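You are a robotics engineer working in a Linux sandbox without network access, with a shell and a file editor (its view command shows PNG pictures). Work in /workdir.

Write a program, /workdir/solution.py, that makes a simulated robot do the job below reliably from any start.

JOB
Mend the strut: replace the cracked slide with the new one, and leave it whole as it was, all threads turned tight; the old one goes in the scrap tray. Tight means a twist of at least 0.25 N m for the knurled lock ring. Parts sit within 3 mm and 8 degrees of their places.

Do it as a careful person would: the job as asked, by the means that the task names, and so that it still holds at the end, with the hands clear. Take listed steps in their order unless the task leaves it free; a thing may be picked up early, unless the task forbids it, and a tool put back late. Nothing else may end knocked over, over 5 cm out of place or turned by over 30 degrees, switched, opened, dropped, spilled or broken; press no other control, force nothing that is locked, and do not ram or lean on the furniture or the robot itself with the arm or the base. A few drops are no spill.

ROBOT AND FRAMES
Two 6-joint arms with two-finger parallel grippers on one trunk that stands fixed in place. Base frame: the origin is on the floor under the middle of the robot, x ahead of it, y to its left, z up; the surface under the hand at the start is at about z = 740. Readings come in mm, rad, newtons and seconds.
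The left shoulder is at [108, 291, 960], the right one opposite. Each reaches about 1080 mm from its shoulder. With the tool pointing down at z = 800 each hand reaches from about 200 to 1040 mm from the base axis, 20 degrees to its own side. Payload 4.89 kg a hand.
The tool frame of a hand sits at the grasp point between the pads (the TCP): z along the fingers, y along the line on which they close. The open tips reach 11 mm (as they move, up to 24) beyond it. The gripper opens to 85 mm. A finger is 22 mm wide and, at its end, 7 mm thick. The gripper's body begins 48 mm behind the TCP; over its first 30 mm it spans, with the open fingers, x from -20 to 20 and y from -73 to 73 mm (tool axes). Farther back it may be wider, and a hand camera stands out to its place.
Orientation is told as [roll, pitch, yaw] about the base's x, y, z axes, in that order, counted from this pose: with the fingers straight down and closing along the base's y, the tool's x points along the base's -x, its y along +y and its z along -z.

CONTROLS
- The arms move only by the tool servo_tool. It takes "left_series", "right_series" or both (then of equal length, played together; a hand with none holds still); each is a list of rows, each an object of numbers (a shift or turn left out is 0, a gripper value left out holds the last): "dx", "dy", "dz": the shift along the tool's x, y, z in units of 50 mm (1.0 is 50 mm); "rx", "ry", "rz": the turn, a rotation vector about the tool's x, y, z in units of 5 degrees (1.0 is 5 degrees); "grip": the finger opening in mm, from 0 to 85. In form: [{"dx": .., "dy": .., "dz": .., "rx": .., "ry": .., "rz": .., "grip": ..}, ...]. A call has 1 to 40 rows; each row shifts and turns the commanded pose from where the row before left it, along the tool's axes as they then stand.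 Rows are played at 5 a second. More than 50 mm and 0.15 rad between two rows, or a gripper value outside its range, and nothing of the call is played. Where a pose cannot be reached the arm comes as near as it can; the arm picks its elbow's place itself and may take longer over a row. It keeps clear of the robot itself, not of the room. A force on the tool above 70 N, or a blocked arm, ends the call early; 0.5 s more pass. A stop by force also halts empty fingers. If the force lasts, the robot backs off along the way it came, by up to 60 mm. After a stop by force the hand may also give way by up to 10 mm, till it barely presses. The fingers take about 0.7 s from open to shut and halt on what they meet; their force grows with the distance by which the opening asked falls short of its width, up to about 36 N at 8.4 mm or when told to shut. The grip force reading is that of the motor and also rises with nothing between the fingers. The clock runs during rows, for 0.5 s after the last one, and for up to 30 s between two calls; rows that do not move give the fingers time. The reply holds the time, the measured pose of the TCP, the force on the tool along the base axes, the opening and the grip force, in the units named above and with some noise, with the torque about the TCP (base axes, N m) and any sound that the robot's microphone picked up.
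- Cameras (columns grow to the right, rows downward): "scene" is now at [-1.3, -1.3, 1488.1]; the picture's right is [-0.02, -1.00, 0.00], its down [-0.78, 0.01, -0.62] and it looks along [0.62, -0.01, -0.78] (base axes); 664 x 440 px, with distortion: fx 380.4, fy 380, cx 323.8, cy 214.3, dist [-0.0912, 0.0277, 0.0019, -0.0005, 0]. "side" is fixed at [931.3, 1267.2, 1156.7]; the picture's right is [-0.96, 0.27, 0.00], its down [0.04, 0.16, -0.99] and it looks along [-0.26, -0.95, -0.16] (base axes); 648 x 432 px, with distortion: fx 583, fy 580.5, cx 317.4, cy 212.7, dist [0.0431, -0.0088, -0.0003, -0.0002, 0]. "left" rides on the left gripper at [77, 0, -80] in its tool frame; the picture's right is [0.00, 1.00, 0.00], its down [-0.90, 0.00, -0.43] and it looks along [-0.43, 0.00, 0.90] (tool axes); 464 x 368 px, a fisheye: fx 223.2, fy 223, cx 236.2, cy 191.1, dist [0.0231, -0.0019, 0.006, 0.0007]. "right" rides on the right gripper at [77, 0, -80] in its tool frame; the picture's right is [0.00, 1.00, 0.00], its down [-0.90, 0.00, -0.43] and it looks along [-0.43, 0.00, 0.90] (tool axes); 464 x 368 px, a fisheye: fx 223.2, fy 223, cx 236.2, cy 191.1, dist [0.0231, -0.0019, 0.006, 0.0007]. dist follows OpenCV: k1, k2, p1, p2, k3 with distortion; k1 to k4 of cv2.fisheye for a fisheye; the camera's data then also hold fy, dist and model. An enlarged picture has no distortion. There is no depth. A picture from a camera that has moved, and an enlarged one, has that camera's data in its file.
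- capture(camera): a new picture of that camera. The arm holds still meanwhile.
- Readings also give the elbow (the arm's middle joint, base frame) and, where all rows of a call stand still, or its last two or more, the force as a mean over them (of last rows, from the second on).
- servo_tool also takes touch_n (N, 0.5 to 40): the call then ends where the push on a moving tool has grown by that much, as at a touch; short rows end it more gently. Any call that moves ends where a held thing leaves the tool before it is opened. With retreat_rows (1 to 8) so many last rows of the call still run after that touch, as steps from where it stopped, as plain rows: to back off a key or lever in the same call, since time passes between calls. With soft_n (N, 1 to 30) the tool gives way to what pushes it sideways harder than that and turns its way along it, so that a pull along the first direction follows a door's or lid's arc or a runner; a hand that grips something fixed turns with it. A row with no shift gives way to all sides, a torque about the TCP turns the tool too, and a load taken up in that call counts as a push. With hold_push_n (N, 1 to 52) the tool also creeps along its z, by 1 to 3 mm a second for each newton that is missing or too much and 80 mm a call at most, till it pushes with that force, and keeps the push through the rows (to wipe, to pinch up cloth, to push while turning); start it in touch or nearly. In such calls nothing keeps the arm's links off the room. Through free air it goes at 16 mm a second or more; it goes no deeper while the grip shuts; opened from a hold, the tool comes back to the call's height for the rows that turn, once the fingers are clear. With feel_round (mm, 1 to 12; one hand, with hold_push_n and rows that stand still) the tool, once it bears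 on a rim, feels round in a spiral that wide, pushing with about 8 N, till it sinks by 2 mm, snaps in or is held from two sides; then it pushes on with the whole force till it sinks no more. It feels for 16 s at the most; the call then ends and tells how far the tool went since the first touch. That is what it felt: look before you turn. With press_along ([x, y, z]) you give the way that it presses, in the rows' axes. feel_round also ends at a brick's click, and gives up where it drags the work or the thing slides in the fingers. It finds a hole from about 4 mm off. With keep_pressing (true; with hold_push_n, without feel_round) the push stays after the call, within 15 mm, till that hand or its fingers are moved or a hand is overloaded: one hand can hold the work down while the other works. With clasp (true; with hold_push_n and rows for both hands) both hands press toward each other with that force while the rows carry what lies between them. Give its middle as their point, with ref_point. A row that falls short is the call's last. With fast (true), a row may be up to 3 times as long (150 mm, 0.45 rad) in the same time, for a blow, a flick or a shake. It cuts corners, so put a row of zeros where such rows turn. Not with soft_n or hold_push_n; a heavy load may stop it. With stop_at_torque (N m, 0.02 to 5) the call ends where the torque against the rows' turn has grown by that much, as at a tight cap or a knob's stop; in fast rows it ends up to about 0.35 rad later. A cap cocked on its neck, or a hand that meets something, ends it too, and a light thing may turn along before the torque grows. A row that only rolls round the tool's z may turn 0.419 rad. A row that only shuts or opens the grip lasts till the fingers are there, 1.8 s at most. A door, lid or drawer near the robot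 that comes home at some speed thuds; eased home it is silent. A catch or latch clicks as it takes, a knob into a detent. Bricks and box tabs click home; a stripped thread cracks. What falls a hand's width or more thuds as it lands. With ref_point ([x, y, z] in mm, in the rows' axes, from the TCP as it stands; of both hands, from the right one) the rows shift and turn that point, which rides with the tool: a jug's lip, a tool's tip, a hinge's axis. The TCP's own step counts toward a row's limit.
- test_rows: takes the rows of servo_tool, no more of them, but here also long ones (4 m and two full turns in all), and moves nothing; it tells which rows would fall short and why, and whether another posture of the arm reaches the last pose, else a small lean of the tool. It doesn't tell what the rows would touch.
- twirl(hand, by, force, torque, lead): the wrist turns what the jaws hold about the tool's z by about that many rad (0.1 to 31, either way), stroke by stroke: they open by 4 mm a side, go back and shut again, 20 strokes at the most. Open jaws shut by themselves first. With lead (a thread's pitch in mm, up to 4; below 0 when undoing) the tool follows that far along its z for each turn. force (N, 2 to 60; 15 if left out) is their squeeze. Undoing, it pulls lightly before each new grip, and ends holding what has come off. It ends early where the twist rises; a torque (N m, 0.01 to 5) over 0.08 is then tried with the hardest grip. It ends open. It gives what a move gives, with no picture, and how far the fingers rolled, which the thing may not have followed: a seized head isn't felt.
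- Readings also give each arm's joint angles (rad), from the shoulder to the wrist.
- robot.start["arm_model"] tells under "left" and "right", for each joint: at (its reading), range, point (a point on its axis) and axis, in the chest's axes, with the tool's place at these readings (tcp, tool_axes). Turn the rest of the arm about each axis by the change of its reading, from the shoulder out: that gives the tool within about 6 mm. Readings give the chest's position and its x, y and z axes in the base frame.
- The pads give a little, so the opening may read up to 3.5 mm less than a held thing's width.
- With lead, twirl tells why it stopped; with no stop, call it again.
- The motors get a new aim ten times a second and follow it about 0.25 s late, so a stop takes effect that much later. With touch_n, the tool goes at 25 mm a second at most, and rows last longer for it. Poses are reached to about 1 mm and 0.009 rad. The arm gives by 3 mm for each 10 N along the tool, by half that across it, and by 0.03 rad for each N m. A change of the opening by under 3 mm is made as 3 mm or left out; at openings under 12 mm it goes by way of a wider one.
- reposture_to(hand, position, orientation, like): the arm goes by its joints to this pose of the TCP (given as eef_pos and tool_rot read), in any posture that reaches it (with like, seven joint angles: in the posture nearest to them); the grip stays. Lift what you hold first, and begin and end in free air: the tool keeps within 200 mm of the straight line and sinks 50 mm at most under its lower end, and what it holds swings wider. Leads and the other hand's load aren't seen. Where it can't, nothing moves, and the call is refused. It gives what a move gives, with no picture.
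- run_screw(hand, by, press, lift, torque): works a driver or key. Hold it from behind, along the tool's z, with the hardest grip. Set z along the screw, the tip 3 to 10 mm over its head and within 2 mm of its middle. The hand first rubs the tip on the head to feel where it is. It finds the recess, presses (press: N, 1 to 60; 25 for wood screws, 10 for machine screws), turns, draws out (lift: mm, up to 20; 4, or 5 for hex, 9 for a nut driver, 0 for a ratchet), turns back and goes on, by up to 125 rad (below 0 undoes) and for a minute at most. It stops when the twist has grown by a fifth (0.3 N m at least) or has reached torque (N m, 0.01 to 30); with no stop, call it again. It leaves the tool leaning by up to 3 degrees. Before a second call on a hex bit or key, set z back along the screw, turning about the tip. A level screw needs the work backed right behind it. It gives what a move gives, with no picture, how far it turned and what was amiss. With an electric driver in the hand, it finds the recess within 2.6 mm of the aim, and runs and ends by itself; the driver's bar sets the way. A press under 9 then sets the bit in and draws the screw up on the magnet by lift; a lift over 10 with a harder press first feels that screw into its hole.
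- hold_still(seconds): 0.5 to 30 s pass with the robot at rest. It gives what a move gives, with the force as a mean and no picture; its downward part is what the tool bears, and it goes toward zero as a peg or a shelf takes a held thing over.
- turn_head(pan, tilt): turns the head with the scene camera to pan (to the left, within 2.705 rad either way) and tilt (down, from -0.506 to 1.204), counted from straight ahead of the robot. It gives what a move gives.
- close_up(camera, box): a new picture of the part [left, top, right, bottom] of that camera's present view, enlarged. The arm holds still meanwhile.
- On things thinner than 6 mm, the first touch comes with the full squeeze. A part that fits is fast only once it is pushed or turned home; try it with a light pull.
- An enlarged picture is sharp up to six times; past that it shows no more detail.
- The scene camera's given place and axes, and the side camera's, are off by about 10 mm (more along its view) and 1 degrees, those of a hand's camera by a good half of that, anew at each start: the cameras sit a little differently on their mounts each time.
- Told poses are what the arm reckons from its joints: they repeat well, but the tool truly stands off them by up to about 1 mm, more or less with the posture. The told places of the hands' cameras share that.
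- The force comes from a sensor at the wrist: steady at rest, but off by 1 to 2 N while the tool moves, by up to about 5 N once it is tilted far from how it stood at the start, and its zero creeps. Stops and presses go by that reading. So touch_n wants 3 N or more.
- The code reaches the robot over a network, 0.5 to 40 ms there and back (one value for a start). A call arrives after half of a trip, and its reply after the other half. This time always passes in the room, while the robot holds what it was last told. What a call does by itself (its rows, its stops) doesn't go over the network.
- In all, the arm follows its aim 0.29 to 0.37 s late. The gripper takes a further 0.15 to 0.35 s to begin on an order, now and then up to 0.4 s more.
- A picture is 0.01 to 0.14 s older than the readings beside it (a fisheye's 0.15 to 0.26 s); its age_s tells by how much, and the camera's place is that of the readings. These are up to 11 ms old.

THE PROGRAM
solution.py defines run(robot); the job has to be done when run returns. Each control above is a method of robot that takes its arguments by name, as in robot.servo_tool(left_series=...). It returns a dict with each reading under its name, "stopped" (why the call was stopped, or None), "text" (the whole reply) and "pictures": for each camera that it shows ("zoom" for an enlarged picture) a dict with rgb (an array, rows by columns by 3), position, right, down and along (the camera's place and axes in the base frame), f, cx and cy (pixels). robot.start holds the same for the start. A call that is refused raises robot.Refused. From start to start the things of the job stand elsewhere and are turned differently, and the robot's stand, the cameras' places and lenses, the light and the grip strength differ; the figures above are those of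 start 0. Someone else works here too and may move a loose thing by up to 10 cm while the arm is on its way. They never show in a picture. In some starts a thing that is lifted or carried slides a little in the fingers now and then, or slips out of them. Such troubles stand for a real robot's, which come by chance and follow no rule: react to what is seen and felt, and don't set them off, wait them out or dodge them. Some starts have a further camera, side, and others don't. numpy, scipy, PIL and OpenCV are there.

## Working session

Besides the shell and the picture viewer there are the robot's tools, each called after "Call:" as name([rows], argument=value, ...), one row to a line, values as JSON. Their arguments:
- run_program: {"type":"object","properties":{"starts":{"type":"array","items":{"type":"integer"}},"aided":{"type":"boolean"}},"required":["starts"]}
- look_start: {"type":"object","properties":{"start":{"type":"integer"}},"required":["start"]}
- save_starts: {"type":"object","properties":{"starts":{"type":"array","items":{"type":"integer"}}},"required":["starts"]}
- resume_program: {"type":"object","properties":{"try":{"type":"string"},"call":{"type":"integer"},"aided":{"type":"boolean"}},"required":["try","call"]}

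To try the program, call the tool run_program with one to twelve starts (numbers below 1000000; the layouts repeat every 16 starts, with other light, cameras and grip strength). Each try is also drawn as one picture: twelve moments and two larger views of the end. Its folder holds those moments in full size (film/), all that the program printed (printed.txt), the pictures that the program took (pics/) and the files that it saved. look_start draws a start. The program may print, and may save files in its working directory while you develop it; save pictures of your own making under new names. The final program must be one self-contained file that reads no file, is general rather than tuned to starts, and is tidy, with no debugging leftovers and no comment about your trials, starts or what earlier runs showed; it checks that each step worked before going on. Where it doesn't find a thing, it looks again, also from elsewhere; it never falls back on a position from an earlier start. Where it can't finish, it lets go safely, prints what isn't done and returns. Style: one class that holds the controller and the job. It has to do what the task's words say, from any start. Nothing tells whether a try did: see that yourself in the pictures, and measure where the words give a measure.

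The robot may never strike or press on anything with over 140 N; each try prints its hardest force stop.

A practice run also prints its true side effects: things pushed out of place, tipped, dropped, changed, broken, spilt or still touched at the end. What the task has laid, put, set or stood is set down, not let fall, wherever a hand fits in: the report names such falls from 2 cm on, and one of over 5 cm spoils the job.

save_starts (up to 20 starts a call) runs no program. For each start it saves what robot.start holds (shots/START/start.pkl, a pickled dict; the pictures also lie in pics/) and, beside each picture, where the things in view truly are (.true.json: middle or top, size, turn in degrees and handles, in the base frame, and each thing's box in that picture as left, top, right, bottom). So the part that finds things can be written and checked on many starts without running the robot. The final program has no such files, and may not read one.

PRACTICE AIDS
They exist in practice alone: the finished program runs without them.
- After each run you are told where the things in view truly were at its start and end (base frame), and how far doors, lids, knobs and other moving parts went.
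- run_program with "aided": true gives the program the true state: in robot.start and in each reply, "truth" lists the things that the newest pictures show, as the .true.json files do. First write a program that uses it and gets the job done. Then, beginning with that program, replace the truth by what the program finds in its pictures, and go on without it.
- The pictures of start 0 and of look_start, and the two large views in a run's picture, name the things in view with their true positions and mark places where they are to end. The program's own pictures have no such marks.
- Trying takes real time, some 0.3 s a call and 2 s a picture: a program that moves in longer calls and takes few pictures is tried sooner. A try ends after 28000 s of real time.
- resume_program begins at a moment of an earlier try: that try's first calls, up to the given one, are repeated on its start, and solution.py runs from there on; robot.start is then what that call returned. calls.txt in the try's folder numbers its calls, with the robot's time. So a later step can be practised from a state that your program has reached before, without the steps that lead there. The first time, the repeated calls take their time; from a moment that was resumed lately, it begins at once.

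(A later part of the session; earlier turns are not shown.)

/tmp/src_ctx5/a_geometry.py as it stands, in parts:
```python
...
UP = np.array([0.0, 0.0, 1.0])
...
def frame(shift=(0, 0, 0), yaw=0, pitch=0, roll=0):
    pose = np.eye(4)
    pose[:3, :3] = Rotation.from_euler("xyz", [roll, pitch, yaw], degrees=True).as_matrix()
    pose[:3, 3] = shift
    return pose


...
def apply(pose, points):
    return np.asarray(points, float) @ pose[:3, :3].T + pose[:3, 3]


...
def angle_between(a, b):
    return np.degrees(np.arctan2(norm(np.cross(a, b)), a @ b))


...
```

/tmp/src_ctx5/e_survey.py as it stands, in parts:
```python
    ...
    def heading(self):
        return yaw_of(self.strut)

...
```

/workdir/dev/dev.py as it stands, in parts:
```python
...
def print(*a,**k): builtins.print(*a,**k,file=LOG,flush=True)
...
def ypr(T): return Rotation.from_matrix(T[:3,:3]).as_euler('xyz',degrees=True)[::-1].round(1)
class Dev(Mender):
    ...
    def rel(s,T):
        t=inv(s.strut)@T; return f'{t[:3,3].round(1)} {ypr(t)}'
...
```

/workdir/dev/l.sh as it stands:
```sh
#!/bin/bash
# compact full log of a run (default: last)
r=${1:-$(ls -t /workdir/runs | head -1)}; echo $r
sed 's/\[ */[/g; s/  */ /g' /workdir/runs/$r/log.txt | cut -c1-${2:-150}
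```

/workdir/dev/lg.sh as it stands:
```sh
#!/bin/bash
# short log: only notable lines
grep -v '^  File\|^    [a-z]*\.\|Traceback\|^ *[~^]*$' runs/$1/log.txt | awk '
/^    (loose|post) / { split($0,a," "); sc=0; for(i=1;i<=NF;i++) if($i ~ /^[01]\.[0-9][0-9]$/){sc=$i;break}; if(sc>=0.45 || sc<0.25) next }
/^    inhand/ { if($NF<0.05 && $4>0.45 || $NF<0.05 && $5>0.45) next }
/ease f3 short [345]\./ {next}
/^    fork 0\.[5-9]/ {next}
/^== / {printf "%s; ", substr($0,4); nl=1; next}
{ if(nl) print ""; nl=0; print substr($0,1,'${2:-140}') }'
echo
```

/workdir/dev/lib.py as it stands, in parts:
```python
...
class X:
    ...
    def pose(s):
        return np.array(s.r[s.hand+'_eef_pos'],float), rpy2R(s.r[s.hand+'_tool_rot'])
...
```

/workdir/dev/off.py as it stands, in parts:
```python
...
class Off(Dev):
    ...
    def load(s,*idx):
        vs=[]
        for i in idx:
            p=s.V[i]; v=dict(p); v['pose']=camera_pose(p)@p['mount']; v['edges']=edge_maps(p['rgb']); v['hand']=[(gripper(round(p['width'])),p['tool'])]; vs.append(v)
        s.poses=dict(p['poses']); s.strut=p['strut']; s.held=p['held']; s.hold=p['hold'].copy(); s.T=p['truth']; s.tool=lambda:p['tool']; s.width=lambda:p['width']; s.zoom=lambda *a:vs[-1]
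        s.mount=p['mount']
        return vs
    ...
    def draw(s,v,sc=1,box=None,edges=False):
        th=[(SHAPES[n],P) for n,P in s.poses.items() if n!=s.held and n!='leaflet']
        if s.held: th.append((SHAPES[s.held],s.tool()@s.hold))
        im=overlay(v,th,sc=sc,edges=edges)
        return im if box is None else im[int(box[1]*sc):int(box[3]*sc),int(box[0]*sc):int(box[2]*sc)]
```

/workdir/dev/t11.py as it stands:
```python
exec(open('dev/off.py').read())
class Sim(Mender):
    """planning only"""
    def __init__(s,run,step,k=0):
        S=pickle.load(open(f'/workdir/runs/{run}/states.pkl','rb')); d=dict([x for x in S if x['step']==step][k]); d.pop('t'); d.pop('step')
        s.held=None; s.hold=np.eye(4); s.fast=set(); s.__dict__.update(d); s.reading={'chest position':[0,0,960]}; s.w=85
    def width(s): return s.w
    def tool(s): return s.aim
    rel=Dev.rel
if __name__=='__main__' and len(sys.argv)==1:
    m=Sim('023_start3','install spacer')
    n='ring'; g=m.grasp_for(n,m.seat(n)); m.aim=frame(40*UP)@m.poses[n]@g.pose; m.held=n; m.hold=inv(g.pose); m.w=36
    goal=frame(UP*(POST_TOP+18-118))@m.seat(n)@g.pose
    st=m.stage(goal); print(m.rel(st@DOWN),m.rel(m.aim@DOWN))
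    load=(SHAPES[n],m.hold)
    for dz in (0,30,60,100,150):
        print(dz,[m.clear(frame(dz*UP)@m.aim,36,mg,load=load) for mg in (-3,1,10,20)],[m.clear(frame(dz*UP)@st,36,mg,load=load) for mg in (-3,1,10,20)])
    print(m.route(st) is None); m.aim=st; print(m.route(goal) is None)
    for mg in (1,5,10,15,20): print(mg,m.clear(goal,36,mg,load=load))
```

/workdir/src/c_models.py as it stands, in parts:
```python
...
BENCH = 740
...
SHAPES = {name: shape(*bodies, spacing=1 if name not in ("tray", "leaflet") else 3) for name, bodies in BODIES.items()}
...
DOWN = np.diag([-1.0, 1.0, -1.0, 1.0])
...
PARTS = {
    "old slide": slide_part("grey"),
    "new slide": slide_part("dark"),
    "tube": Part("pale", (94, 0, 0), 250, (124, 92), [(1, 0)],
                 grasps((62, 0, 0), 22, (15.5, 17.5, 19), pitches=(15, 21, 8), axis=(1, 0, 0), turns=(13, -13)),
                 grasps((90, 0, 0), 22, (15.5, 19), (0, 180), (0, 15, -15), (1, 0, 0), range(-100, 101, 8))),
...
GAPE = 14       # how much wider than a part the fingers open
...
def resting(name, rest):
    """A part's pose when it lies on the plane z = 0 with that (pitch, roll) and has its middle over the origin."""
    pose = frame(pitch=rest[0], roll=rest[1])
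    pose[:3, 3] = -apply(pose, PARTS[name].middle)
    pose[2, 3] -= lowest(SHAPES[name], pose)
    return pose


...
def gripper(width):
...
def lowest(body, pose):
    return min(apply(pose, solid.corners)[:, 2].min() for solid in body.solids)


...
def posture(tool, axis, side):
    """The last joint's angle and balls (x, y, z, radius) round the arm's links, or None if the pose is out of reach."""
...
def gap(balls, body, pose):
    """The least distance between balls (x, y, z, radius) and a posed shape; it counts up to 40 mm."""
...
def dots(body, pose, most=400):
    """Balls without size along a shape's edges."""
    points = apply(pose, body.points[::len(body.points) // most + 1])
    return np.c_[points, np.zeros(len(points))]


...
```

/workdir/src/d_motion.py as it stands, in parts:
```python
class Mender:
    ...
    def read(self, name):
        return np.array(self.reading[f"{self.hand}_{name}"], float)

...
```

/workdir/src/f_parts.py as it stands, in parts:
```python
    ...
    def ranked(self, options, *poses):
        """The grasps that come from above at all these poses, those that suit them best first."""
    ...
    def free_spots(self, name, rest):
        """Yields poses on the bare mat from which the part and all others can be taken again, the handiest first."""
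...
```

Call:
run_program(starts=[0,2,3,9,11,12,13,14], aided=true)

```text
start 0: the program ran to its end; ended at 862 s after 451 calls; force stops 0; side effects: none; picture: runs/037_start0/film.png
truly, at the start (base frame, mm): new slide middle [885.0, 205.0, 755.0], turned 53.0 degrees; brace tube middle [777.0, 218.0, 808.0], turned -135.0 degrees; brace pin middle [703.0, 159.0, 808.0], turned -135.0 degrees; spacer sleeve middle [689.0, 131.0, 833.0], turned -135.0 degrees; strap collar middle [682.0, 124.0, 851.0], turned -135.0 degrees; knurled lock ring middle [689.0, 131.0, 866.0], turned -135.0 degrees; eye cap middle [689.0, 131.0, 907.0], turned -135.0 degrees; cracked slide middle [699.0, 140.0, 807.0], turned -135.0 degrees; scrap tray top [458.0, -53.0, 744.0], turned -129.0 degrees; scrap tray middle [458.0, -53.0, 755.0], turned -129.0 degrees; set screw box middle [679.0, -269.0, 762.0], turned -138.0 degrees; strut leaflet middle [857.0, -22.0, 873.0], turned -133.0 degrees
truly, at the end (base frame, mm): new slide middle [699.0, 140.0, 807.0], turned -135.0 degrees; brace tube middle [777.0, 219.0, 808.0], turned -135.0 degrees; brace pin middle [703.0, 159.0, 808.0], turned -132.0 degrees; spacer sleeve middle [690.0, 131.0, 833.0], turned -136.0 degrees; strap collar middle [682.0, 124.0, 851.0], turned -135.0 degrees; knurled lock ring middle [689.0, 131.0, 866.0], turned -4.0 degrees; eye cap middle [689.0, 131.0, 907.0], turned -135.0 degrees; cracked slide middle [459.0, -54.0, 759.0], turned -135.0 degrees; scrap tray top [458.0, -53.0, 744.0], turned -129.0 degrees; scrap tray middle [458.0, -53.0, 755.0], turned -129.0 degrees; set screw box middle [679.0, -269.0, 762.0], turned -138.0 degrees; strut leaflet middle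 [857.0, -22.0, 873.0], turned -133.0 degrees

start 2: the program ran to its end; ended at 1052 s after 557 calls; force stops 0; side effects: none; picture: runs/037_start2/film.png
truly, at the start (base frame, mm): new slide middle [875.0, -104.0, 755.0], turned -95.0 degrees; brace tube middle [854.0, -245.0, 808.0], turned -180.0 degrees; brace pin middle [760.0, -234.0, 808.0], turned -180.0 degrees; spacer sleeve middle [730.0, -245.0, 833.0], turned -180.0 degrees; strap collar middle [720.0, -245.0, 851.0], turned -180.0 degrees; knurled lock ring middle [730.0, -245.0, 866.0], turned -180.0 degrees; eye cap middle [730.0, -245.0, 907.0], turned -180.0 degrees; cracked slide middle [744.0, -245.0, 807.0], turned -180.0 degrees; scrap tray top [428.0, -293.0, 744.0], turned -144.0 degrees; strut leaflet middle [758.0, -428.0, 873.0], turned -179.0 degrees; set screw box middle [440.0, -520.0, 762.0], turned 177.0 degrees
truly, at the end (base frame, mm): new slide middle [743.0, -246.0, 807.0], turned 178.0 degrees; brace tube middle [854.0, -246.0, 808.0], turned -180.0 degrees; brace pin middle [759.0, -235.0, 808.0], turned 179.0 degrees; spacer sleeve middle [731.0, -244.0, 833.0], turned 180.0 degrees; strap collar middle [720.0, -244.0, 851.0], turned 180.0 degrees; knurled lock ring middle [730.0, -245.0, 866.0], turned -153.0 degrees; eye cap middle [730.0, -245.0, 907.0], turned -180.0 degrees; cracked slide middle [428.0, -293.0, 759.0], turned 180.0 degrees; scrap tray top [428.0, -293.0, 744.0], turned -144.0 degrees; scrap tray middle [428.0, -293.0, 755.0], turned -144.0 degrees; set screw box middle [440.0, -520.0, 762.0], turned 177.0 degrees; strut leaflet middle [758.0, -428.0, 873.0], turned -179.0 degrees

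start 3: the program ran to its end; ended at 828 s after 453 calls; force stops 0; side effects: none; picture: runs/037_start3/film.png
truly, at the start (base frame, mm): new slide middle [1048.0, -461.0, 755.0], turned 9.0 degrees; brace tube middle [754.0, -395.0, 808.0], turned -180.0 degrees; brace pin middle [660.0, -384.0, 808.0], turned -180.0 degrees; spacer sleeve middle [630.0, -395.0, 833.0], turned -180.0 degrees; strap collar middle [620.0, -395.0, 851.0], turned -180.0 degrees; knurled lock ring middle [630.0, -395.0, 866.0], turned -180.0 degrees; eye cap middle [630.0, -395.0, 907.0], turned -180.0 degrees; cracked slide middle [644.0, -395.0, 807.0], turned -180.0 degrees; scrap tray top [416.0, -394.0, 744.0], turned 163.0 degrees; set screw box middle [340.0, -670.0, 762.0], turned 177.0 degrees
truly, at the end (base frame, mm): new slide middle [643.0, -395.0, 807.0], turned 180.0 degrees; brace tube middle [755.0, -396.0, 808.0], turned -180.0 degrees; brace pin middle [660.0, -384.0, 808.0], turned -177.0 degrees; spacer sleeve middle [630.0, -395.0, 833.0], turned 179.0 degrees; strap collar middle [620.0, -395.0, 851.0], turned -180.0 degrees; knurled lock ring middle [630.0, -395.0, 866.0], turned -117.0 degrees; eye cap middle [630.0, -395.0, 907.0], turned 179.0 degrees; cracked slide middle [415.0, -394.0, 759.0], turned -180.0 degrees; scrap tray top [416.0, -394.0, 744.0], turned 163.0 degrees; scrap tray middle [416.0, -394.0, 755.0], turned 163.0 degrees; set screw box middle [340.0, -670.0, 762.0], turned 177.0 degrees; strut leaflet middle [722.0, -627.0, 873.0], turned -176.0 degrees

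start 9: the program ran to its end; ended at 885 s after 470 calls; force stops 0; side effects: none; picture: runs/037_start9/film.png
truly, at the start (base frame, mm): new slide middle [886.0, 484.0, 755.0], turned 31.0 degrees; brace tube middle [777.0, 218.0, 808.0], turned -135.0 degrees; brace pin middle [703.0, 159.0, 808.0], turned -135.0 degrees; spacer sleeve middle [689.0, 131.0, 833.0], turned -135.0 degrees; strap collar middle [682.0, 124.0, 851.0], turned -135.0 degrees; knurled lock ring middle [689.0, 131.0, 866.0], turned -135.0 degrees; eye cap middle [689.0, 131.0, 907.0], turned -135.0 degrees; cracked slide middle [699.0, 140.0, 807.0], turned -135.0 degrees; scrap tray top [459.0, -78.0, 744.0], turned -132.0 degrees; scrap tray middle [459.0, -78.0, 755.0], turned -132.0 degrees; set screw box middle [679.0, -269.0, 762.0], turned -138.0 degrees; strut leaflet middle [900.0, 40.0, 873.0], turned -142.0 degrees
truly, at the end (base frame, mm): new slide middle [699.0, 139.0, 807.0], turned -137.0 degrees; brace tube middle [778.0, 218.0, 808.0], turned -135.0 degrees; brace pin middle [704.0, 158.0, 808.0], turned -134.0 degrees; spacer sleeve middle [690.0, 131.0, 833.0], turned -136.0 degrees; strap collar middle [682.0, 124.0, 851.0], turned -135.0 degrees; knurled lock ring middle [689.0, 131.0, 866.0], turned 14.0 degrees; eye cap middle [689.0, 131.0, 907.0], turned -134.0 degrees; cracked slide middle [459.0, -76.0, 759.0], turned -135.0 degrees; scrap tray top [459.0, -78.0, 744.0], turned -132.0 degrees; scrap tray middle [459.0, -78.0, 755.0], turned -132.0 degrees; set screw box middle [679.0, -269.0, 762.0], turned -138.0 degrees

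start 11: the program ran to its end; ended at 595 s after 289 calls; force stops 0; side effects: none; picture: runs/037_start11/film.png
truly, at the start (base frame, mm): new slide middle [751.0, -274.0, 755.0], turned 117.0 degrees; brace tube middle [804.0, -195.0, 808.0], turned -180.0 degrees; brace pin middle [710.0, -184.0, 808.0], turned -180.0 degrees; spacer sleeve middle [680.0, -195.0, 833.0], turned -180.0 degrees; strap collar middle [670.0, -195.0, 851.0], turned -180.0 degrees; knurled lock ring middle [680.0, -195.0, 866.0], turned -180.0 degrees; eye cap middle [680.0, -195.0, 907.0], turned -180.0 degrees; cracked slide middle [694.0, -195.0, 807.0], turned -180.0 degrees; scrap tray top [416.0, -183.0, 744.0], turned -158.0 degrees; set screw box middle [390.0, -470.0, 762.0], turned 177.0 degrees; strut leaflet middle [789.0, -435.0, 873.0], turned 179.0 degrees; scrap tray middle [416.0, -183.0, 755.0], turned -158.0 degrees
truly, at the end (base frame, mm): new slide middle [694.0, -194.0, 807.0], turned 180.0 degrees; brace tube middle [807.0, -62.0, 753.0], turned 177.0 degrees; brace pin middle [651.0, -94.0, 747.0], turned -179.0 degrees; spacer sleeve middle [567.0, -131.0, 754.0], turned 7.0 degrees; strap collar middle [791.0, -36.0, 747.0], turned -177.0 degrees; knurled lock ring middle [717.0, -35.0, 748.0], turned -106.0 degrees; eye cap middle [618.0, -35.0, 767.0], turned 179.0 degrees; cracked slide middle [415.0, -183.0, 759.0], turned 180.0 degrees; scrap tray top [416.0, -183.0, 744.0], turned -158.0 degrees; strut leaflet middle [789.0, -435.0, 873.0], turned 179.0 degrees
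FAILED RuntimeError('too many tries with the tube')

start 12: the program ran to its end; ended at 861 s after 454 calls; force stops 0; side effects: none; picture: runs/037_start12/film.png
truly, at the start (base frame, mm): new slide middle [813.0, 390.0, 755.0], turned 49.0 degrees; brace tube middle [777.0, 218.0, 808.0], turned -135.0 degrees; brace pin middle [703.0, 159.0, 808.0], turned -135.0 degrees; spacer sleeve middle [689.0, 131.0, 833.0], turned -135.0 degrees; strap collar middle [682.0, 124.0, 851.0], turned -135.0 degrees; knurled lock ring middle [689.0, 131.0, 866.0], turned -135.0 degrees; eye cap middle [689.0, 131.0, 907.0], turned -135.0 degrees; cracked slide middle [699.0, 140.0, 807.0], turned -135.0 degrees; scrap tray top [490.0, 33.0, 744.0], turned -151.0 degrees; scrap tray middle [490.0, 33.0, 755.0], turned -151.0 degrees; set screw box middle [679.0, -269.0, 762.0], turned -138.0 degrees
truly, at the end (base frame, mm): new slide middle [699.0, 140.0, 807.0], turned -136.0 degrees; brace tube middle [778.0, 219.0, 808.0], turned -135.0 degrees; brace pin middle [703.0, 159.0, 808.0], turned -133.0 degrees; spacer sleeve middle [690.0, 131.0, 833.0], turned -134.0 degrees; strap collar middle [682.0, 123.0, 851.0], turned -135.0 degrees; knurled lock ring middle [689.0, 131.0, 866.0], turned -1.0 degrees; eye cap middle [689.0, 131.0, 907.0], turned -135.0 degrees; cracked slide middle [489.0, 34.0, 759.0], turned -135.0 degrees; scrap tray top [490.0, 33.0, 744.0], turned -151.0 degrees; scrap tray middle [490.0, 33.0, 755.0], turned -151.0 degrees; set screw box middle [679.0, -269.0, 762.0], turned -138.0 degrees; strut leaflet middle [885.0, 34.0, 873.0], turned -131.0 degrees

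start 13: the program ran to its end; ended at 475 s after 238 calls; force stops 0; side effects: none; picture: runs/037_start13/film.png
truly, at the start (base frame, mm): new slide middle [1057.0, -206.0, 755.0], turned 110.0 degrees; brace tube middle [854.0, -245.0, 808.0], turned -180.0 degrees; brace pin middle [760.0, -234.0, 808.0], turned -180.0 degrees; spacer sleeve middle [730.0, -245.0, 833.0], turned -180.0 degrees; strap collar middle [720.0, -245.0, 851.0], turned -180.0 degrees; knurled lock ring middle [730.0, -245.0, 866.0], turned -180.0 degrees; eye cap middle [730.0, -245.0, 907.0], turned -180.0 degrees; cracked slide middle [744.0, -245.0, 807.0], turned -180.0 degrees; scrap tray top [456.0, -253.0, 744.0], turned 178.0 degrees; set screw box middle [440.0, -520.0, 762.0], turned 177.0 degrees; scrap tray middle [456.0, -253.0, 755.0], turned 178.0 degrees
truly, at the end (base frame, mm): new slide middle [1057.0, -206.0, 755.0], turned 110.0 degrees; brace tube middle [855.0, -150.0, 753.0], turned 180.0 degrees; brace pin middle [701.0, -144.0, 747.0], turned -179.0 degrees; spacer sleeve middle [638.0, -144.0, 751.0], turned -179.0 degrees; strap collar middle [840.0, -92.0, 747.0], turned 180.0 degrees; knurled lock ring middle [769.0, -90.0, 748.0], turned -144.0 degrees; eye cap middle [668.0, -84.0, 767.0], turned 180.0 degrees; cracked slide middle [457.0, -252.0, 759.0], turned -180.0 degrees; scrap tray top [456.0, -253.0, 744.0], turned 178.0 degrees; scrap tray middle [456.0, -253.0, 755.0], turned 178.0 degrees; set screw box middle [440.0, -520.0, 762.0], turned 177.0 degrees; strut leaflet middle [810.0, -451.0, 873.0], turned -168.0 degrees
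FAILED RuntimeError('too many tries with the new slide')

start 14: the program ran to its end; ended at 973 s after 558 calls; force stops 0; side effects: none; picture: runs/037_start14/film.png
truly, at the start (base frame, mm): new slide middle [993.0, 499.0, 755.0], turned 26.0 degrees; brace tube middle [777.0, 289.0, 808.0], turned -135.0 degrees; brace pin middle [703.0, 230.0, 808.0], turned -135.0 degrees; spacer sleeve middle [689.0, 202.0, 833.0], turned -135.0 degrees; strap collar middle [682.0, 194.0, 851.0], turned -135.0 degrees; knurled lock ring middle [689.0, 202.0, 866.0], turned -135.0 degrees; eye cap middle [689.0, 202.0, 907.0], turned -135.0 degrees; cracked slide middle [699.0, 211.0, 807.0], turned -135.0 degrees; scrap tray top [492.0, 32.0, 744.0], turned -148.0 degrees; scrap tray middle [492.0, 32.0, 755.0], turned -148.0 degrees; set screw box middle [679.0, -198.0, 762.0], turned -138.0 degrees
truly, at the end (base frame, mm): new slide middle [699.0, 211.0, 807.0], turned -135.0 degrees; brace tube middle [777.0, 289.0, 808.0], turned -135.0 degrees; brace pin middle [702.0, 230.0, 808.0], turned -132.0 degrees; spacer sleeve middle [689.0, 201.0, 833.0], turned -133.0 degrees; strap collar middle [682.0, 194.0, 851.0], turned -136.0 degrees; knurled lock ring middle [689.0, 202.0, 866.0], turned 2.0 degrees; eye cap middle [689.0, 202.0, 907.0], turned -136.0 degrees; cracked slide middle [491.0, 31.0, 759.0], turned -135.0 degrees; scrap tray top [492.0, 32.0, 744.0], turned -148.0 degrees; scrap tray middle [492.0, 32.0, 755.0], turned -148.0 degrees; set screw box middle [679.0, -198.0, 762.0], turned -138.0 degrees
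```

```bash
cd /workdir; cat > dev/s.sh <<'E'
#!/bin/bash
cd /workdir; for r in "$@"; do echo "#### $r"; dev/lg.sh $r ${W:-125} | sed 's/\[ */[/g; s/  */ /g' | grep -v "inhand.*d -\?0.0\|heard: pop\|f11 short 9\|torque grew\|^ seated.* 0\.[5-9]\|heard: snap\|^$" | awk '{ if ($0==p) n++; else { if(n) print " (x" n+1 ")"; n=0; print }; p=$0 }' | sed 's/install/+/g; s/remove/-/g' | head -${N:-45}; done
E
chmod +x dev/s.sh; dev/s.sh 037_start11 037_start13
```

```text
#### 037_start11
 loose new slide 0.38 [64.2 -67.5 -0.1] [164.5 -0.5 0.8] err [-20.8 15. -0.8] -133 tilt 0
66s - cap; 
105s - ring; 
202s - collar; 
 inhand collar kept 0.54 [0.2 0.1 -0.3 -0. -0.1 -0.1] slid 0.72 [0.9 0.1 -0.8 -0. -4.2 -0.1] d 0.17
238s - spacer; 
259.8 play LOST : p [-90.7 99.7 74.6] [0.2 -0.1 -0.2] F [1. 0.3 0.4] Mz 0.01 w 0.0 stopped in row 4 (right hand): the h
spacer: the spacer has left the fingers
259.8 RECOVER held spacer: p [-90.7 99.7 74.6] [0.2 -0.1 -0.2] F [1. 0.3 0.4] Mz 0.01 w 0.0 stopped in row 4 (right han
281s - pin; 
310s - tube; 
336.8 ease f3 short 6.1: p [97.6 92.4 30.7] [-0.3 16.8 -0.2] F [-0.1 0.8 -1.8] Mz 0.05 w 22.0 
340s scrap old slide; 387s + new slide; 
466s + tube; 
483.8 ease f3 short 2.2: p [101.3 105.6 48.1] [88.2 -0.3 -0.1] F [0.8 0.5 1.5] Mz 0.02 w 0.0 
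tube: the tube lies where the fingers can't take it
539.2 RECOVER held None: p [125.6 134.7 245.7] [-89.9 0. 0. ] F [0.5 0.6 1.2] Mz 0.02 w 50.0 
547s + tube; 
tube: the tube lies where the fingers can't take it
547.0 RECOVER held None: p [125.5 134.7 245.7] [-89.8 0. 0. ] F [0.4 0.8 0.9] Mz 0.02 w 64.0 
554s + tube; 
tube: the tube lies where the fingers can't take it
554.0 RECOVER held None: p [125.5 134.7 245.7] [-89.8 0. 0. ] F [0.7 0.8 1. ] Mz 0.02 w 78.0 
561s + tube; 
tube: the tube lies where the fingers can't take it
561.0 RECOVER held None: p [125.6 134.7 245.7] [-89.8 0. 0. ] F [0.5 0.6 1.2] Mz 0.01 w 85.2 
567s + tube; 
tube: the tube lies where the fingers can't take it
567.3 RECOVER held None: p [125.5 134.7 245.7] [-89.8 0. 0. ] F [0.4 0.5 1. ] Mz 0.01 w 85.2 
574s + tube; 
tube: the tube lies where the fingers can't take it
574.1 RECOVER held None: p [125.5 134.7 245.7] [-89.8 0. 0. ] F [0.5 0.8 0.9] Mz 0.02 w 85.2 
581s + tube; 
tube: the tube lies where the fingers can't take it
581.2 RECOVER held None: p [125.5 134.7 245.7] [-89.8 0. 0. ] F [0.4 0.7 0.7] Mz 0.01 w 85.2 
588s + tube; 
tube: the tube lies where the fingers can't take it
588.4 RECOVER held None: p [125.6 134.7 245.7] [-89.8 0. 0. ] F [0.2 0.8 0.9] Mz 0.01 w 85.2 
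 try: f()
 raise RuntimeError(f"too many tries with the {step[1]}")
RuntimeError: too many tries with the tube
cpu 62.759783014 t 595.3
#### 037_start13
53s - cap; 
 inhand cap kept 0.59 [-1.8 0.5 -1.1 0.1 0.4 0.1] slid 0.82 [-0.2 0.6 -3.4 0.1 -0.6 0.1] d 0.23
93s - ring; 
169.6 ease f11 short 1.7: p [1.8 -1.7 155.1] [144.5 -0. 0.1] F [7.1 -3.4 -4.5] Mz 0.0 w 36.0 
171.7 play LOST : p [-0.1 -0.3 170.9] [144.5 -0.3 0.1] F [-0. -1. 1.3] Mz -0.04 w 21.6 stopped in row 4 (right hand
ring: the ring has left the fingers
171.7 RECOVER held ring: p [-0.1 -0.3 170.9] [144.5 -0.3 0.1] F [-0. -1. 1.3] Mz -0.04 w 21.6 stopped in row 4 (rig
186s - ring; 
226.5 play LOST : p [40.5 152.2 60.8] [0.2 0. -0.1] F [0.4 -0.1 0.8] Mz 0.01 w 0.0 heard: thud | stopped in row 14 (
ring: the ring has left the fingers
226.5 RECOVER held ring: p [40.5 152.2 60.8] [0.2 0. -0.1] F [0.4 -0.1 0.8] Mz 0.01 w 0.0 heard: thud | stopped in r
248s - collar; 
 inhand collar kept 0.51 [0.2 0.6 -0.3 0. -0.4 0. ] slid 0.67 [0.3 0.6 -0.4 0. -3.8 -0. ] d 0.16
286s - spacer; 319s - pin; 
348s - tube; 
378s scrap old slide; 426s + new slide; 
new slide: the new slide lies where the fingers can't take it
426.4 RECOVER held None: p [-269.1 -6.6 254.6] [-89.7 0.2 -0.2] F [0.1 -0.3 -0. ] Mz 0.01 w 33.6 
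433s + new slide; 
new slide: the new slide lies where the fingers can't take it
432.8 RECOVER held None: p [-269.1 -6.6 254.6] [-90.1 0.2 -0.2] F [0.1 -0.1 0.2] Mz 0.0 w 47.6 
439s + new slide; 
new slide: the new slide lies where the fingers can't take it
438.9 RECOVER held None: p [-269.1 -6.6 254.6] [-90.1 0.2 -0.2] F [0.3 -0. 0.1] Mz 0.0 w 61.6 
445s + new slide; 
new slide: the new slide lies where the fingers can't take it
445.0 RECOVER held None: p [-269.1 -6.6 254.6] [-90.1 0.2 -0.2] F [0.2 -0. 0.2] Mz -0.01 w 75.6 
451s + new slide; 
new slide: the new slide lies where the fingers can't take it
451.4 RECOVER held None: p [-269.1 -6.6 254.6] [-90.1 0.2 -0.2] F [0. -0.1 0.2] Mz 0.0 w 85.2 
457s + new slide; 
new slide: the new slide lies where the fingers can't take it
457.1 RECOVER held None: p [-269.1 -6.6 254.6] [-90.1 0.2 -0.2] F [0. -0. 0.3] Mz 0.0 w 85.2 
463s + new slide; 
new slide: the new slide lies where the fingers can't take it
462.9 RECOVER held None: p [-269.1 -6.6 254.6] [-90.1 0.2 -0.2] F [0.4 -0.2 0.4] Mz 0.0 w 85.2 
469s + new slide; 
new slide: the new slide lies where the fingers can't take it
468.6 RECOVER held None: p [-269.1 -6.6 254.6] [-90.1 0.2 -0.2] F [0.4 -0.2 0.4] Mz 0.0 w 85.2 
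 try: f()
 raise RuntimeError(f"too many tries with the {step[1]}")
RuntimeError: too many tries with the new slide
cpu 45.687352185 t 474.5
```

```bash
cd /workdir; cat > /tmp/a.py <<'E'
exec(open('/workdir/dev/off.py').read())
ims=[]
o=Off('037_start13'); idx=[i for i,v in enumerate(o.V) if v['tag']==''][-2:]
for i in idx:
    v=o.load(i)[0]; o.poses=o.V[-1]['poses']; ims.append(cv2.resize(o.draw(v),(500,500)))
print({n:o.rel(p) for n,p in o.poses.items()})
o=Off('037_start11'); v=o.load(len(o.V)-1)[0]; ims.append(cv2.resize(o.draw(v),(500,500)))
print({n:o.rel(p) for n,p in o.poses.items()})
cv2.imwrite('/workdir/view/a.png',np.hstack(ims)[...,::-1])
E
python3 /tmp/a.py | sed 's/\[ */[/g; s/  */ /g'; dev/l.sh 037_start11 | awk '/^== 466/{p=1} /^== 547/{p=0} p'
```

```text
{'stand': '[-0. 0. 0.] [0. 0. 0.]', 'leaflet': '[60.8 -114.1 0.5] [12.6 0. 0. ]', 'old slide': '[-286.5 -7.4 4.4] [-0.1 -0. -0. ]', 'tube': '[30.1 91.5 14.1] [-0. 0.6 -13.4]', 'pin': '[-30. 90. 7.5] [0. 0. 0.]', 'spacer': '[-92. 100. 0.1] [0. 0. 0.]', 'collar': '[120. 152. 0.1] [0. 0. 0.]', 'cap': '[-62. 160. 0.] [0. 0. 0.]', 'tray': '[-274.2 -7.4 0.2] [-1.7 0. 0. ]', 'new slide': '[322.8 51.6 -0.5] [-70.4 0.3 -0.1]', 'ring': '[39.3 155.2 -0. ] [-90. -0.2 0.6]'}
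{'stand': '[0. 0. 0.] [-0. 0. 0.]', 'leaflet': '[110.9 -145.8 0.8] [-0.5 -0. 0. ]', 'old slide': '[-278.3 12.3 4.6] [-0.1 0.2 0. ]', 'tube': '[32.1 135.2 13.2] [-2.6 -0.4 0.7]', 'pin': '[-30. 90. 7.5] [-0. 0. 0.]', 'collar': '[120. 152. 0.1] [-0. 0. 0.]', 'ring': '[40. 152. 0.1] [-0. 0. 0.]', 'cap': '[-62. 160. 0.] [-0. 0. 0.]', 'tray': '[-265.2 11.9 0. ] [22.5 -0. 0. ]', 'new slide': '[0.6 0.4 52.2] [0.1 0.1 0.2]', 'spacer': '[-111.6 52.3 14.8] [-173.8 -0.1 91.8]'}
== 466s install tube
 loose tube 0.61 [31.1 102.3 14. ] [-1.6 -0.5 -46.5] err [-0.9 -1.6 0.9] -1 tilt 45
483.8 ease f3 short 2.2: p [101.3 105.6 48.1] [88.2 -0.3 -0.1] F [0.8 0.5 1.5] Mz 0.02 w 0.0 
 loose tube 0.49 [31.6 123.2 13.2] [-2.6 -0.4 58. ] err [-1.4 -0.3 -0. ] -1 tilt 126
518.6 ease f3 short 3.1: p [101.3 113.9 48.1] [87.2 0.1 -0. ] F [0.7 1. 2.4] Mz 0.03 w 0.0 
 loose tube 0.54 [32.9 138.2 14.1] [-3.2 0.5 -7.1] err [-1.1 -0.4 -0.6] -0 tilt 171
tube: the tube lies where the fingers can't take it
539.2 RECOVER held None: p [125.6 134.7 245.7] [-89.9 0. 0. ] F [0.5 0.6 1.2] Mz 0.02 w 50.0 
```

View /workdir/view/a.png

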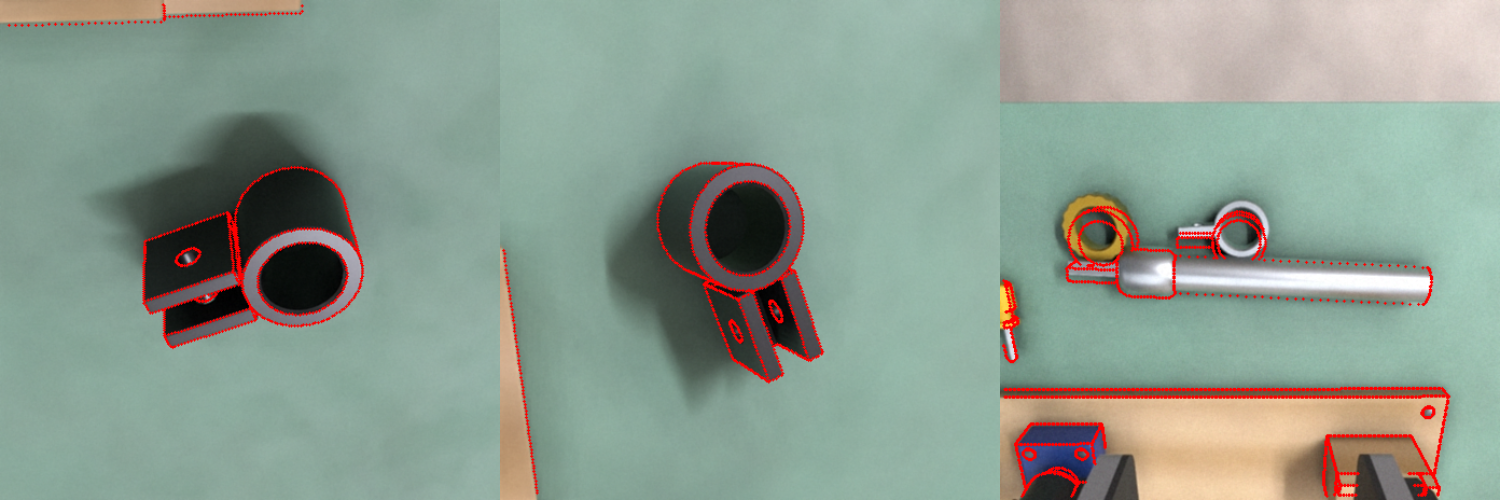

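```bash
cd /workdir; cat > /tmp/a.py <<'E'
import sys; sys.argv.append('x')
exec(open('dev/t11.py').read())
m=Sim('037_start13','install new slide'); n='new slide'; pose=m.poses[n]
def why(tool,w):
    out=[]
    if not lowest(gripper(round(w)), tool) > m.strut[2, 3] + 0.3: out.append('ground')
    for rise in (0,60):
        t=frame(rise*UP)@tool; arm=m.posture(t)
        if arm is None: out.append(f'reach{rise}'); continue
        if abs(arm[0])>2.98: out.append('wrist')
        if (arm[1][:,2]-arm[1][:,3]).min()<BENCH+10: out.append('low')
        hand=gripper(round(min(w+GAPE,85)))
        if dots(hand,t)[:,2].min()<m.strut[2,3]+.5: out.append('g2')
        for k,p in m.poses.items():
            if k!=n and min(gap(dots(hand,t),SHAPES[k],p),gap(arm[1],SHAPES[k],p))<0.5: out.append(k+str(rise))
    return out
for g in m.ranked(PARTS[n].loose,pose,resting(n,(0,0))):
    t=pose@g.pose; w=why(t,g.width)
    if not any('reach' in x for x in w): print(g.width,ypr(inv(m.strut)@t@DOWN),round(angle_between(t[:3,2],-UP)),w, round(gap(dots(SHAPES[n], pose), gripper(round(g.width + GAPE)), t),1))
print(len(list(islice(m.free_spots(n,(0,0)),80))))
E
python3 /tmp/a.py | sed 's/\[ */[/g; s/  */ /g'
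```

```text
60.7 [19.3 -35.9 0.4] 36 ['stand0', 'leaflet0'] 7.1
60.7 [-160.7 35.9 -0.4] 36 ['leaflet0'] 7.1
60.7 [19.3 -35.9 0.4] 36 ['stand0', 'leaflet0'] 7.0
60.7 [-160.7 35.9 -0.4] 36 ['leaflet0'] 7.0
60.7 [19.2 -47.9 0.5] 48 ['low', 'stand0', 'leaflet0', 'stand60', 'leaflet60'] 7.1
60.7 [-160.8 47.9 -0.5] 48 ['stand0', 'leaflet0', 'leaflet60'] 7.1
60.7 [19.2 -47.9 0.5] 48 ['low', 'stand0', 'leaflet0', 'stand60', 'leaflet60'] 7.0
60.7 [-160.8 47.9 -0.5] 48 ['stand0', 'leaflet0', 'leaflet60'] 7.0
60.7 [19. -59.9 0.6] 60 ['low', 'stand0', 'leaflet0', 'stand60', 'leaflet60'] 7.1
60.7 [-161. 59.9 -0.6] 60 ['stand0', 'leaflet0', 'leaflet60'] 7.0
60.7 [19. -59.9 0.6] 60 ['low', 'stand0', 'leaflet0', 'stand60', 'leaflet60'] 7.0
60.7 [-161. 59.9 -0.6] 60 ['low', 'stand0', 'leaflet0', 'leaflet60'] 7.0
80
```

```bash
cd /workdir; cat > /tmp/a.py <<'E'
import sys; sys.argv.append('x')
exec(open('dev/t11.py').read())
m=Sim('037_start13','install new slide'); n='new slide'; pose=m.poses[n]
P=apply(pose,(0,0,15))
print('lean dir ->',list(range(90,271,15)))
for lean in (20,25,30,36,42,48):
    row=[]
    for d in range(90,271,15):
        t=frame(P,m.heading()+d,lean)@DOWN@frame((0,0,-15)); arm=m.posture(t)
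        row.append('  --' if arm is None else '%4.0f'%gap(arm[1],SHAPES['leaflet'],m.poses['leaflet']))
    print(lean,''.join(row))
print(m.rel(t@DOWN))
E
python3 /tmp/a.py; python3 - <<'E'
import json,glob,numpy as np
for s in range(16):
    T={t['name']:t for f in glob.glob(f'/workdir/shots/{s}/pics/*.true.json') for t in (lambda j: j if isinstance(j,list) else j.get('things',j.get('truth',[])))(json.load(open(f))) if 'centre' in t}
    c=np.array(T['spacer sleeve']['centre'][:2]) if 'spacer sleeve' in T else 0; y=np.radians(T['brace tube']['yaw']+180); R=np.array([[np.cos(y),np.sin(y)],[-np.sin(y),np.cos(y)]])
    sh=np.array([60,420 if c[1]>0 else -420])
    f=lambda k:(str((R@(np.array(T[k]['centre'][:2])-c)).round())+' %.0f'%((T[k]['yaw']-np.degrees(y))%360-180)) if k in T else '-'
    print(s,c,'slide',f('new slide'),'reach %.0f'%np.linalg.norm(np.array(T['new slide']['centre'][:2])-sh) if 'new slide' in T else '', 'leaflet',f('strut leaflet'),'tray',f('scrap tray'))
E
```

```text
lean dir -> [90, 105, 120, 135, 150, 165, 180, 195, 210, 225, 240, 255, 270]
20   --  --  --  --  --  --  --  --  --  --  --  --  --
25   --  --  --  --  --  --  --  --  --  --  --  --  --
30   --  --  --  --  --  --  32   6 -18  --  --  --  --
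36   --  --  --  --  --  40  24  -6 -34 -57  --  --  --
42   --  --  --  --  --  40  16 -19 -51 -77  --  --  --
48   --  --  --  --  40  40   6 -33 -69 -98 -97  --  --
[322.9  40.4  24.5] [-90.   48.   -0.1]
0 [689. 131.] slide [191. -86.] -172 reach 853 leaflet [  11. -227.] 2 tray [-293.   33.] 6
1 [ 680. -195.] slide [334.   7.] 155 reach 982 leaflet [  33. -200.] -9 tray [-294.    5.] 16
2 [ 730. -245.] slide [145. 141.] 85 reach 874 leaflet [  28. -183.] 1 tray -
3 [ 630. -395.] slide [418. -66.] -171 reach 989 leaflet - tray -
4 [ 630. -345.] slide [458.  85.] -69 reach 1040 leaflet [   2. -215.] 3 tray [-245.   37.] -30
5 [760. 131.] slide [399.  -7.] -1 reach 987 leaflet - tray [-198.   -3.] 23
6 [689. 343.] slide [288. 169.] -3 reach 754 leaflet - tray [-167.  -51.] -10
7 [760. 202.] slide [437.  14.] -48 reach 1004 leaflet - tray [-190.   57.] 0
8 [ 730. -345.] slide [322.  43.] -159 reach 999 leaflet - tray [-237.  -92.] 40
9 [689. 131.] slide [389. 110.] 166 reach 828 leaflet [  85. -214.] -7 tray [-310.   15.] 3
10 [ 680. -195.] slide [263. 143.] 27 reach 957 leaflet [   4. -203.] 4 tray -
11 [ 680. -195.] slide [ 71. -79.] -63 reach 706 leaflet [ 109. -240.] -1 tray [-264.   12.] 22
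12 [689. 131.] slide [271.  95.] -176 reach 754 leaflet - tray [-210.   71.] -16
13 [ 730. -245.] slide [327.  39.] -70 reach 1020 leaflet - tray [-274.   -8.] -2
14 [689. 202.] slide [425.  -5.] 161 reach 936 leaflet - tray [-260.   19.] -13
15 [689. 131.] slide [482.  23.] 52 reach 956 leaflet - tray [-174.  123.] -2
```

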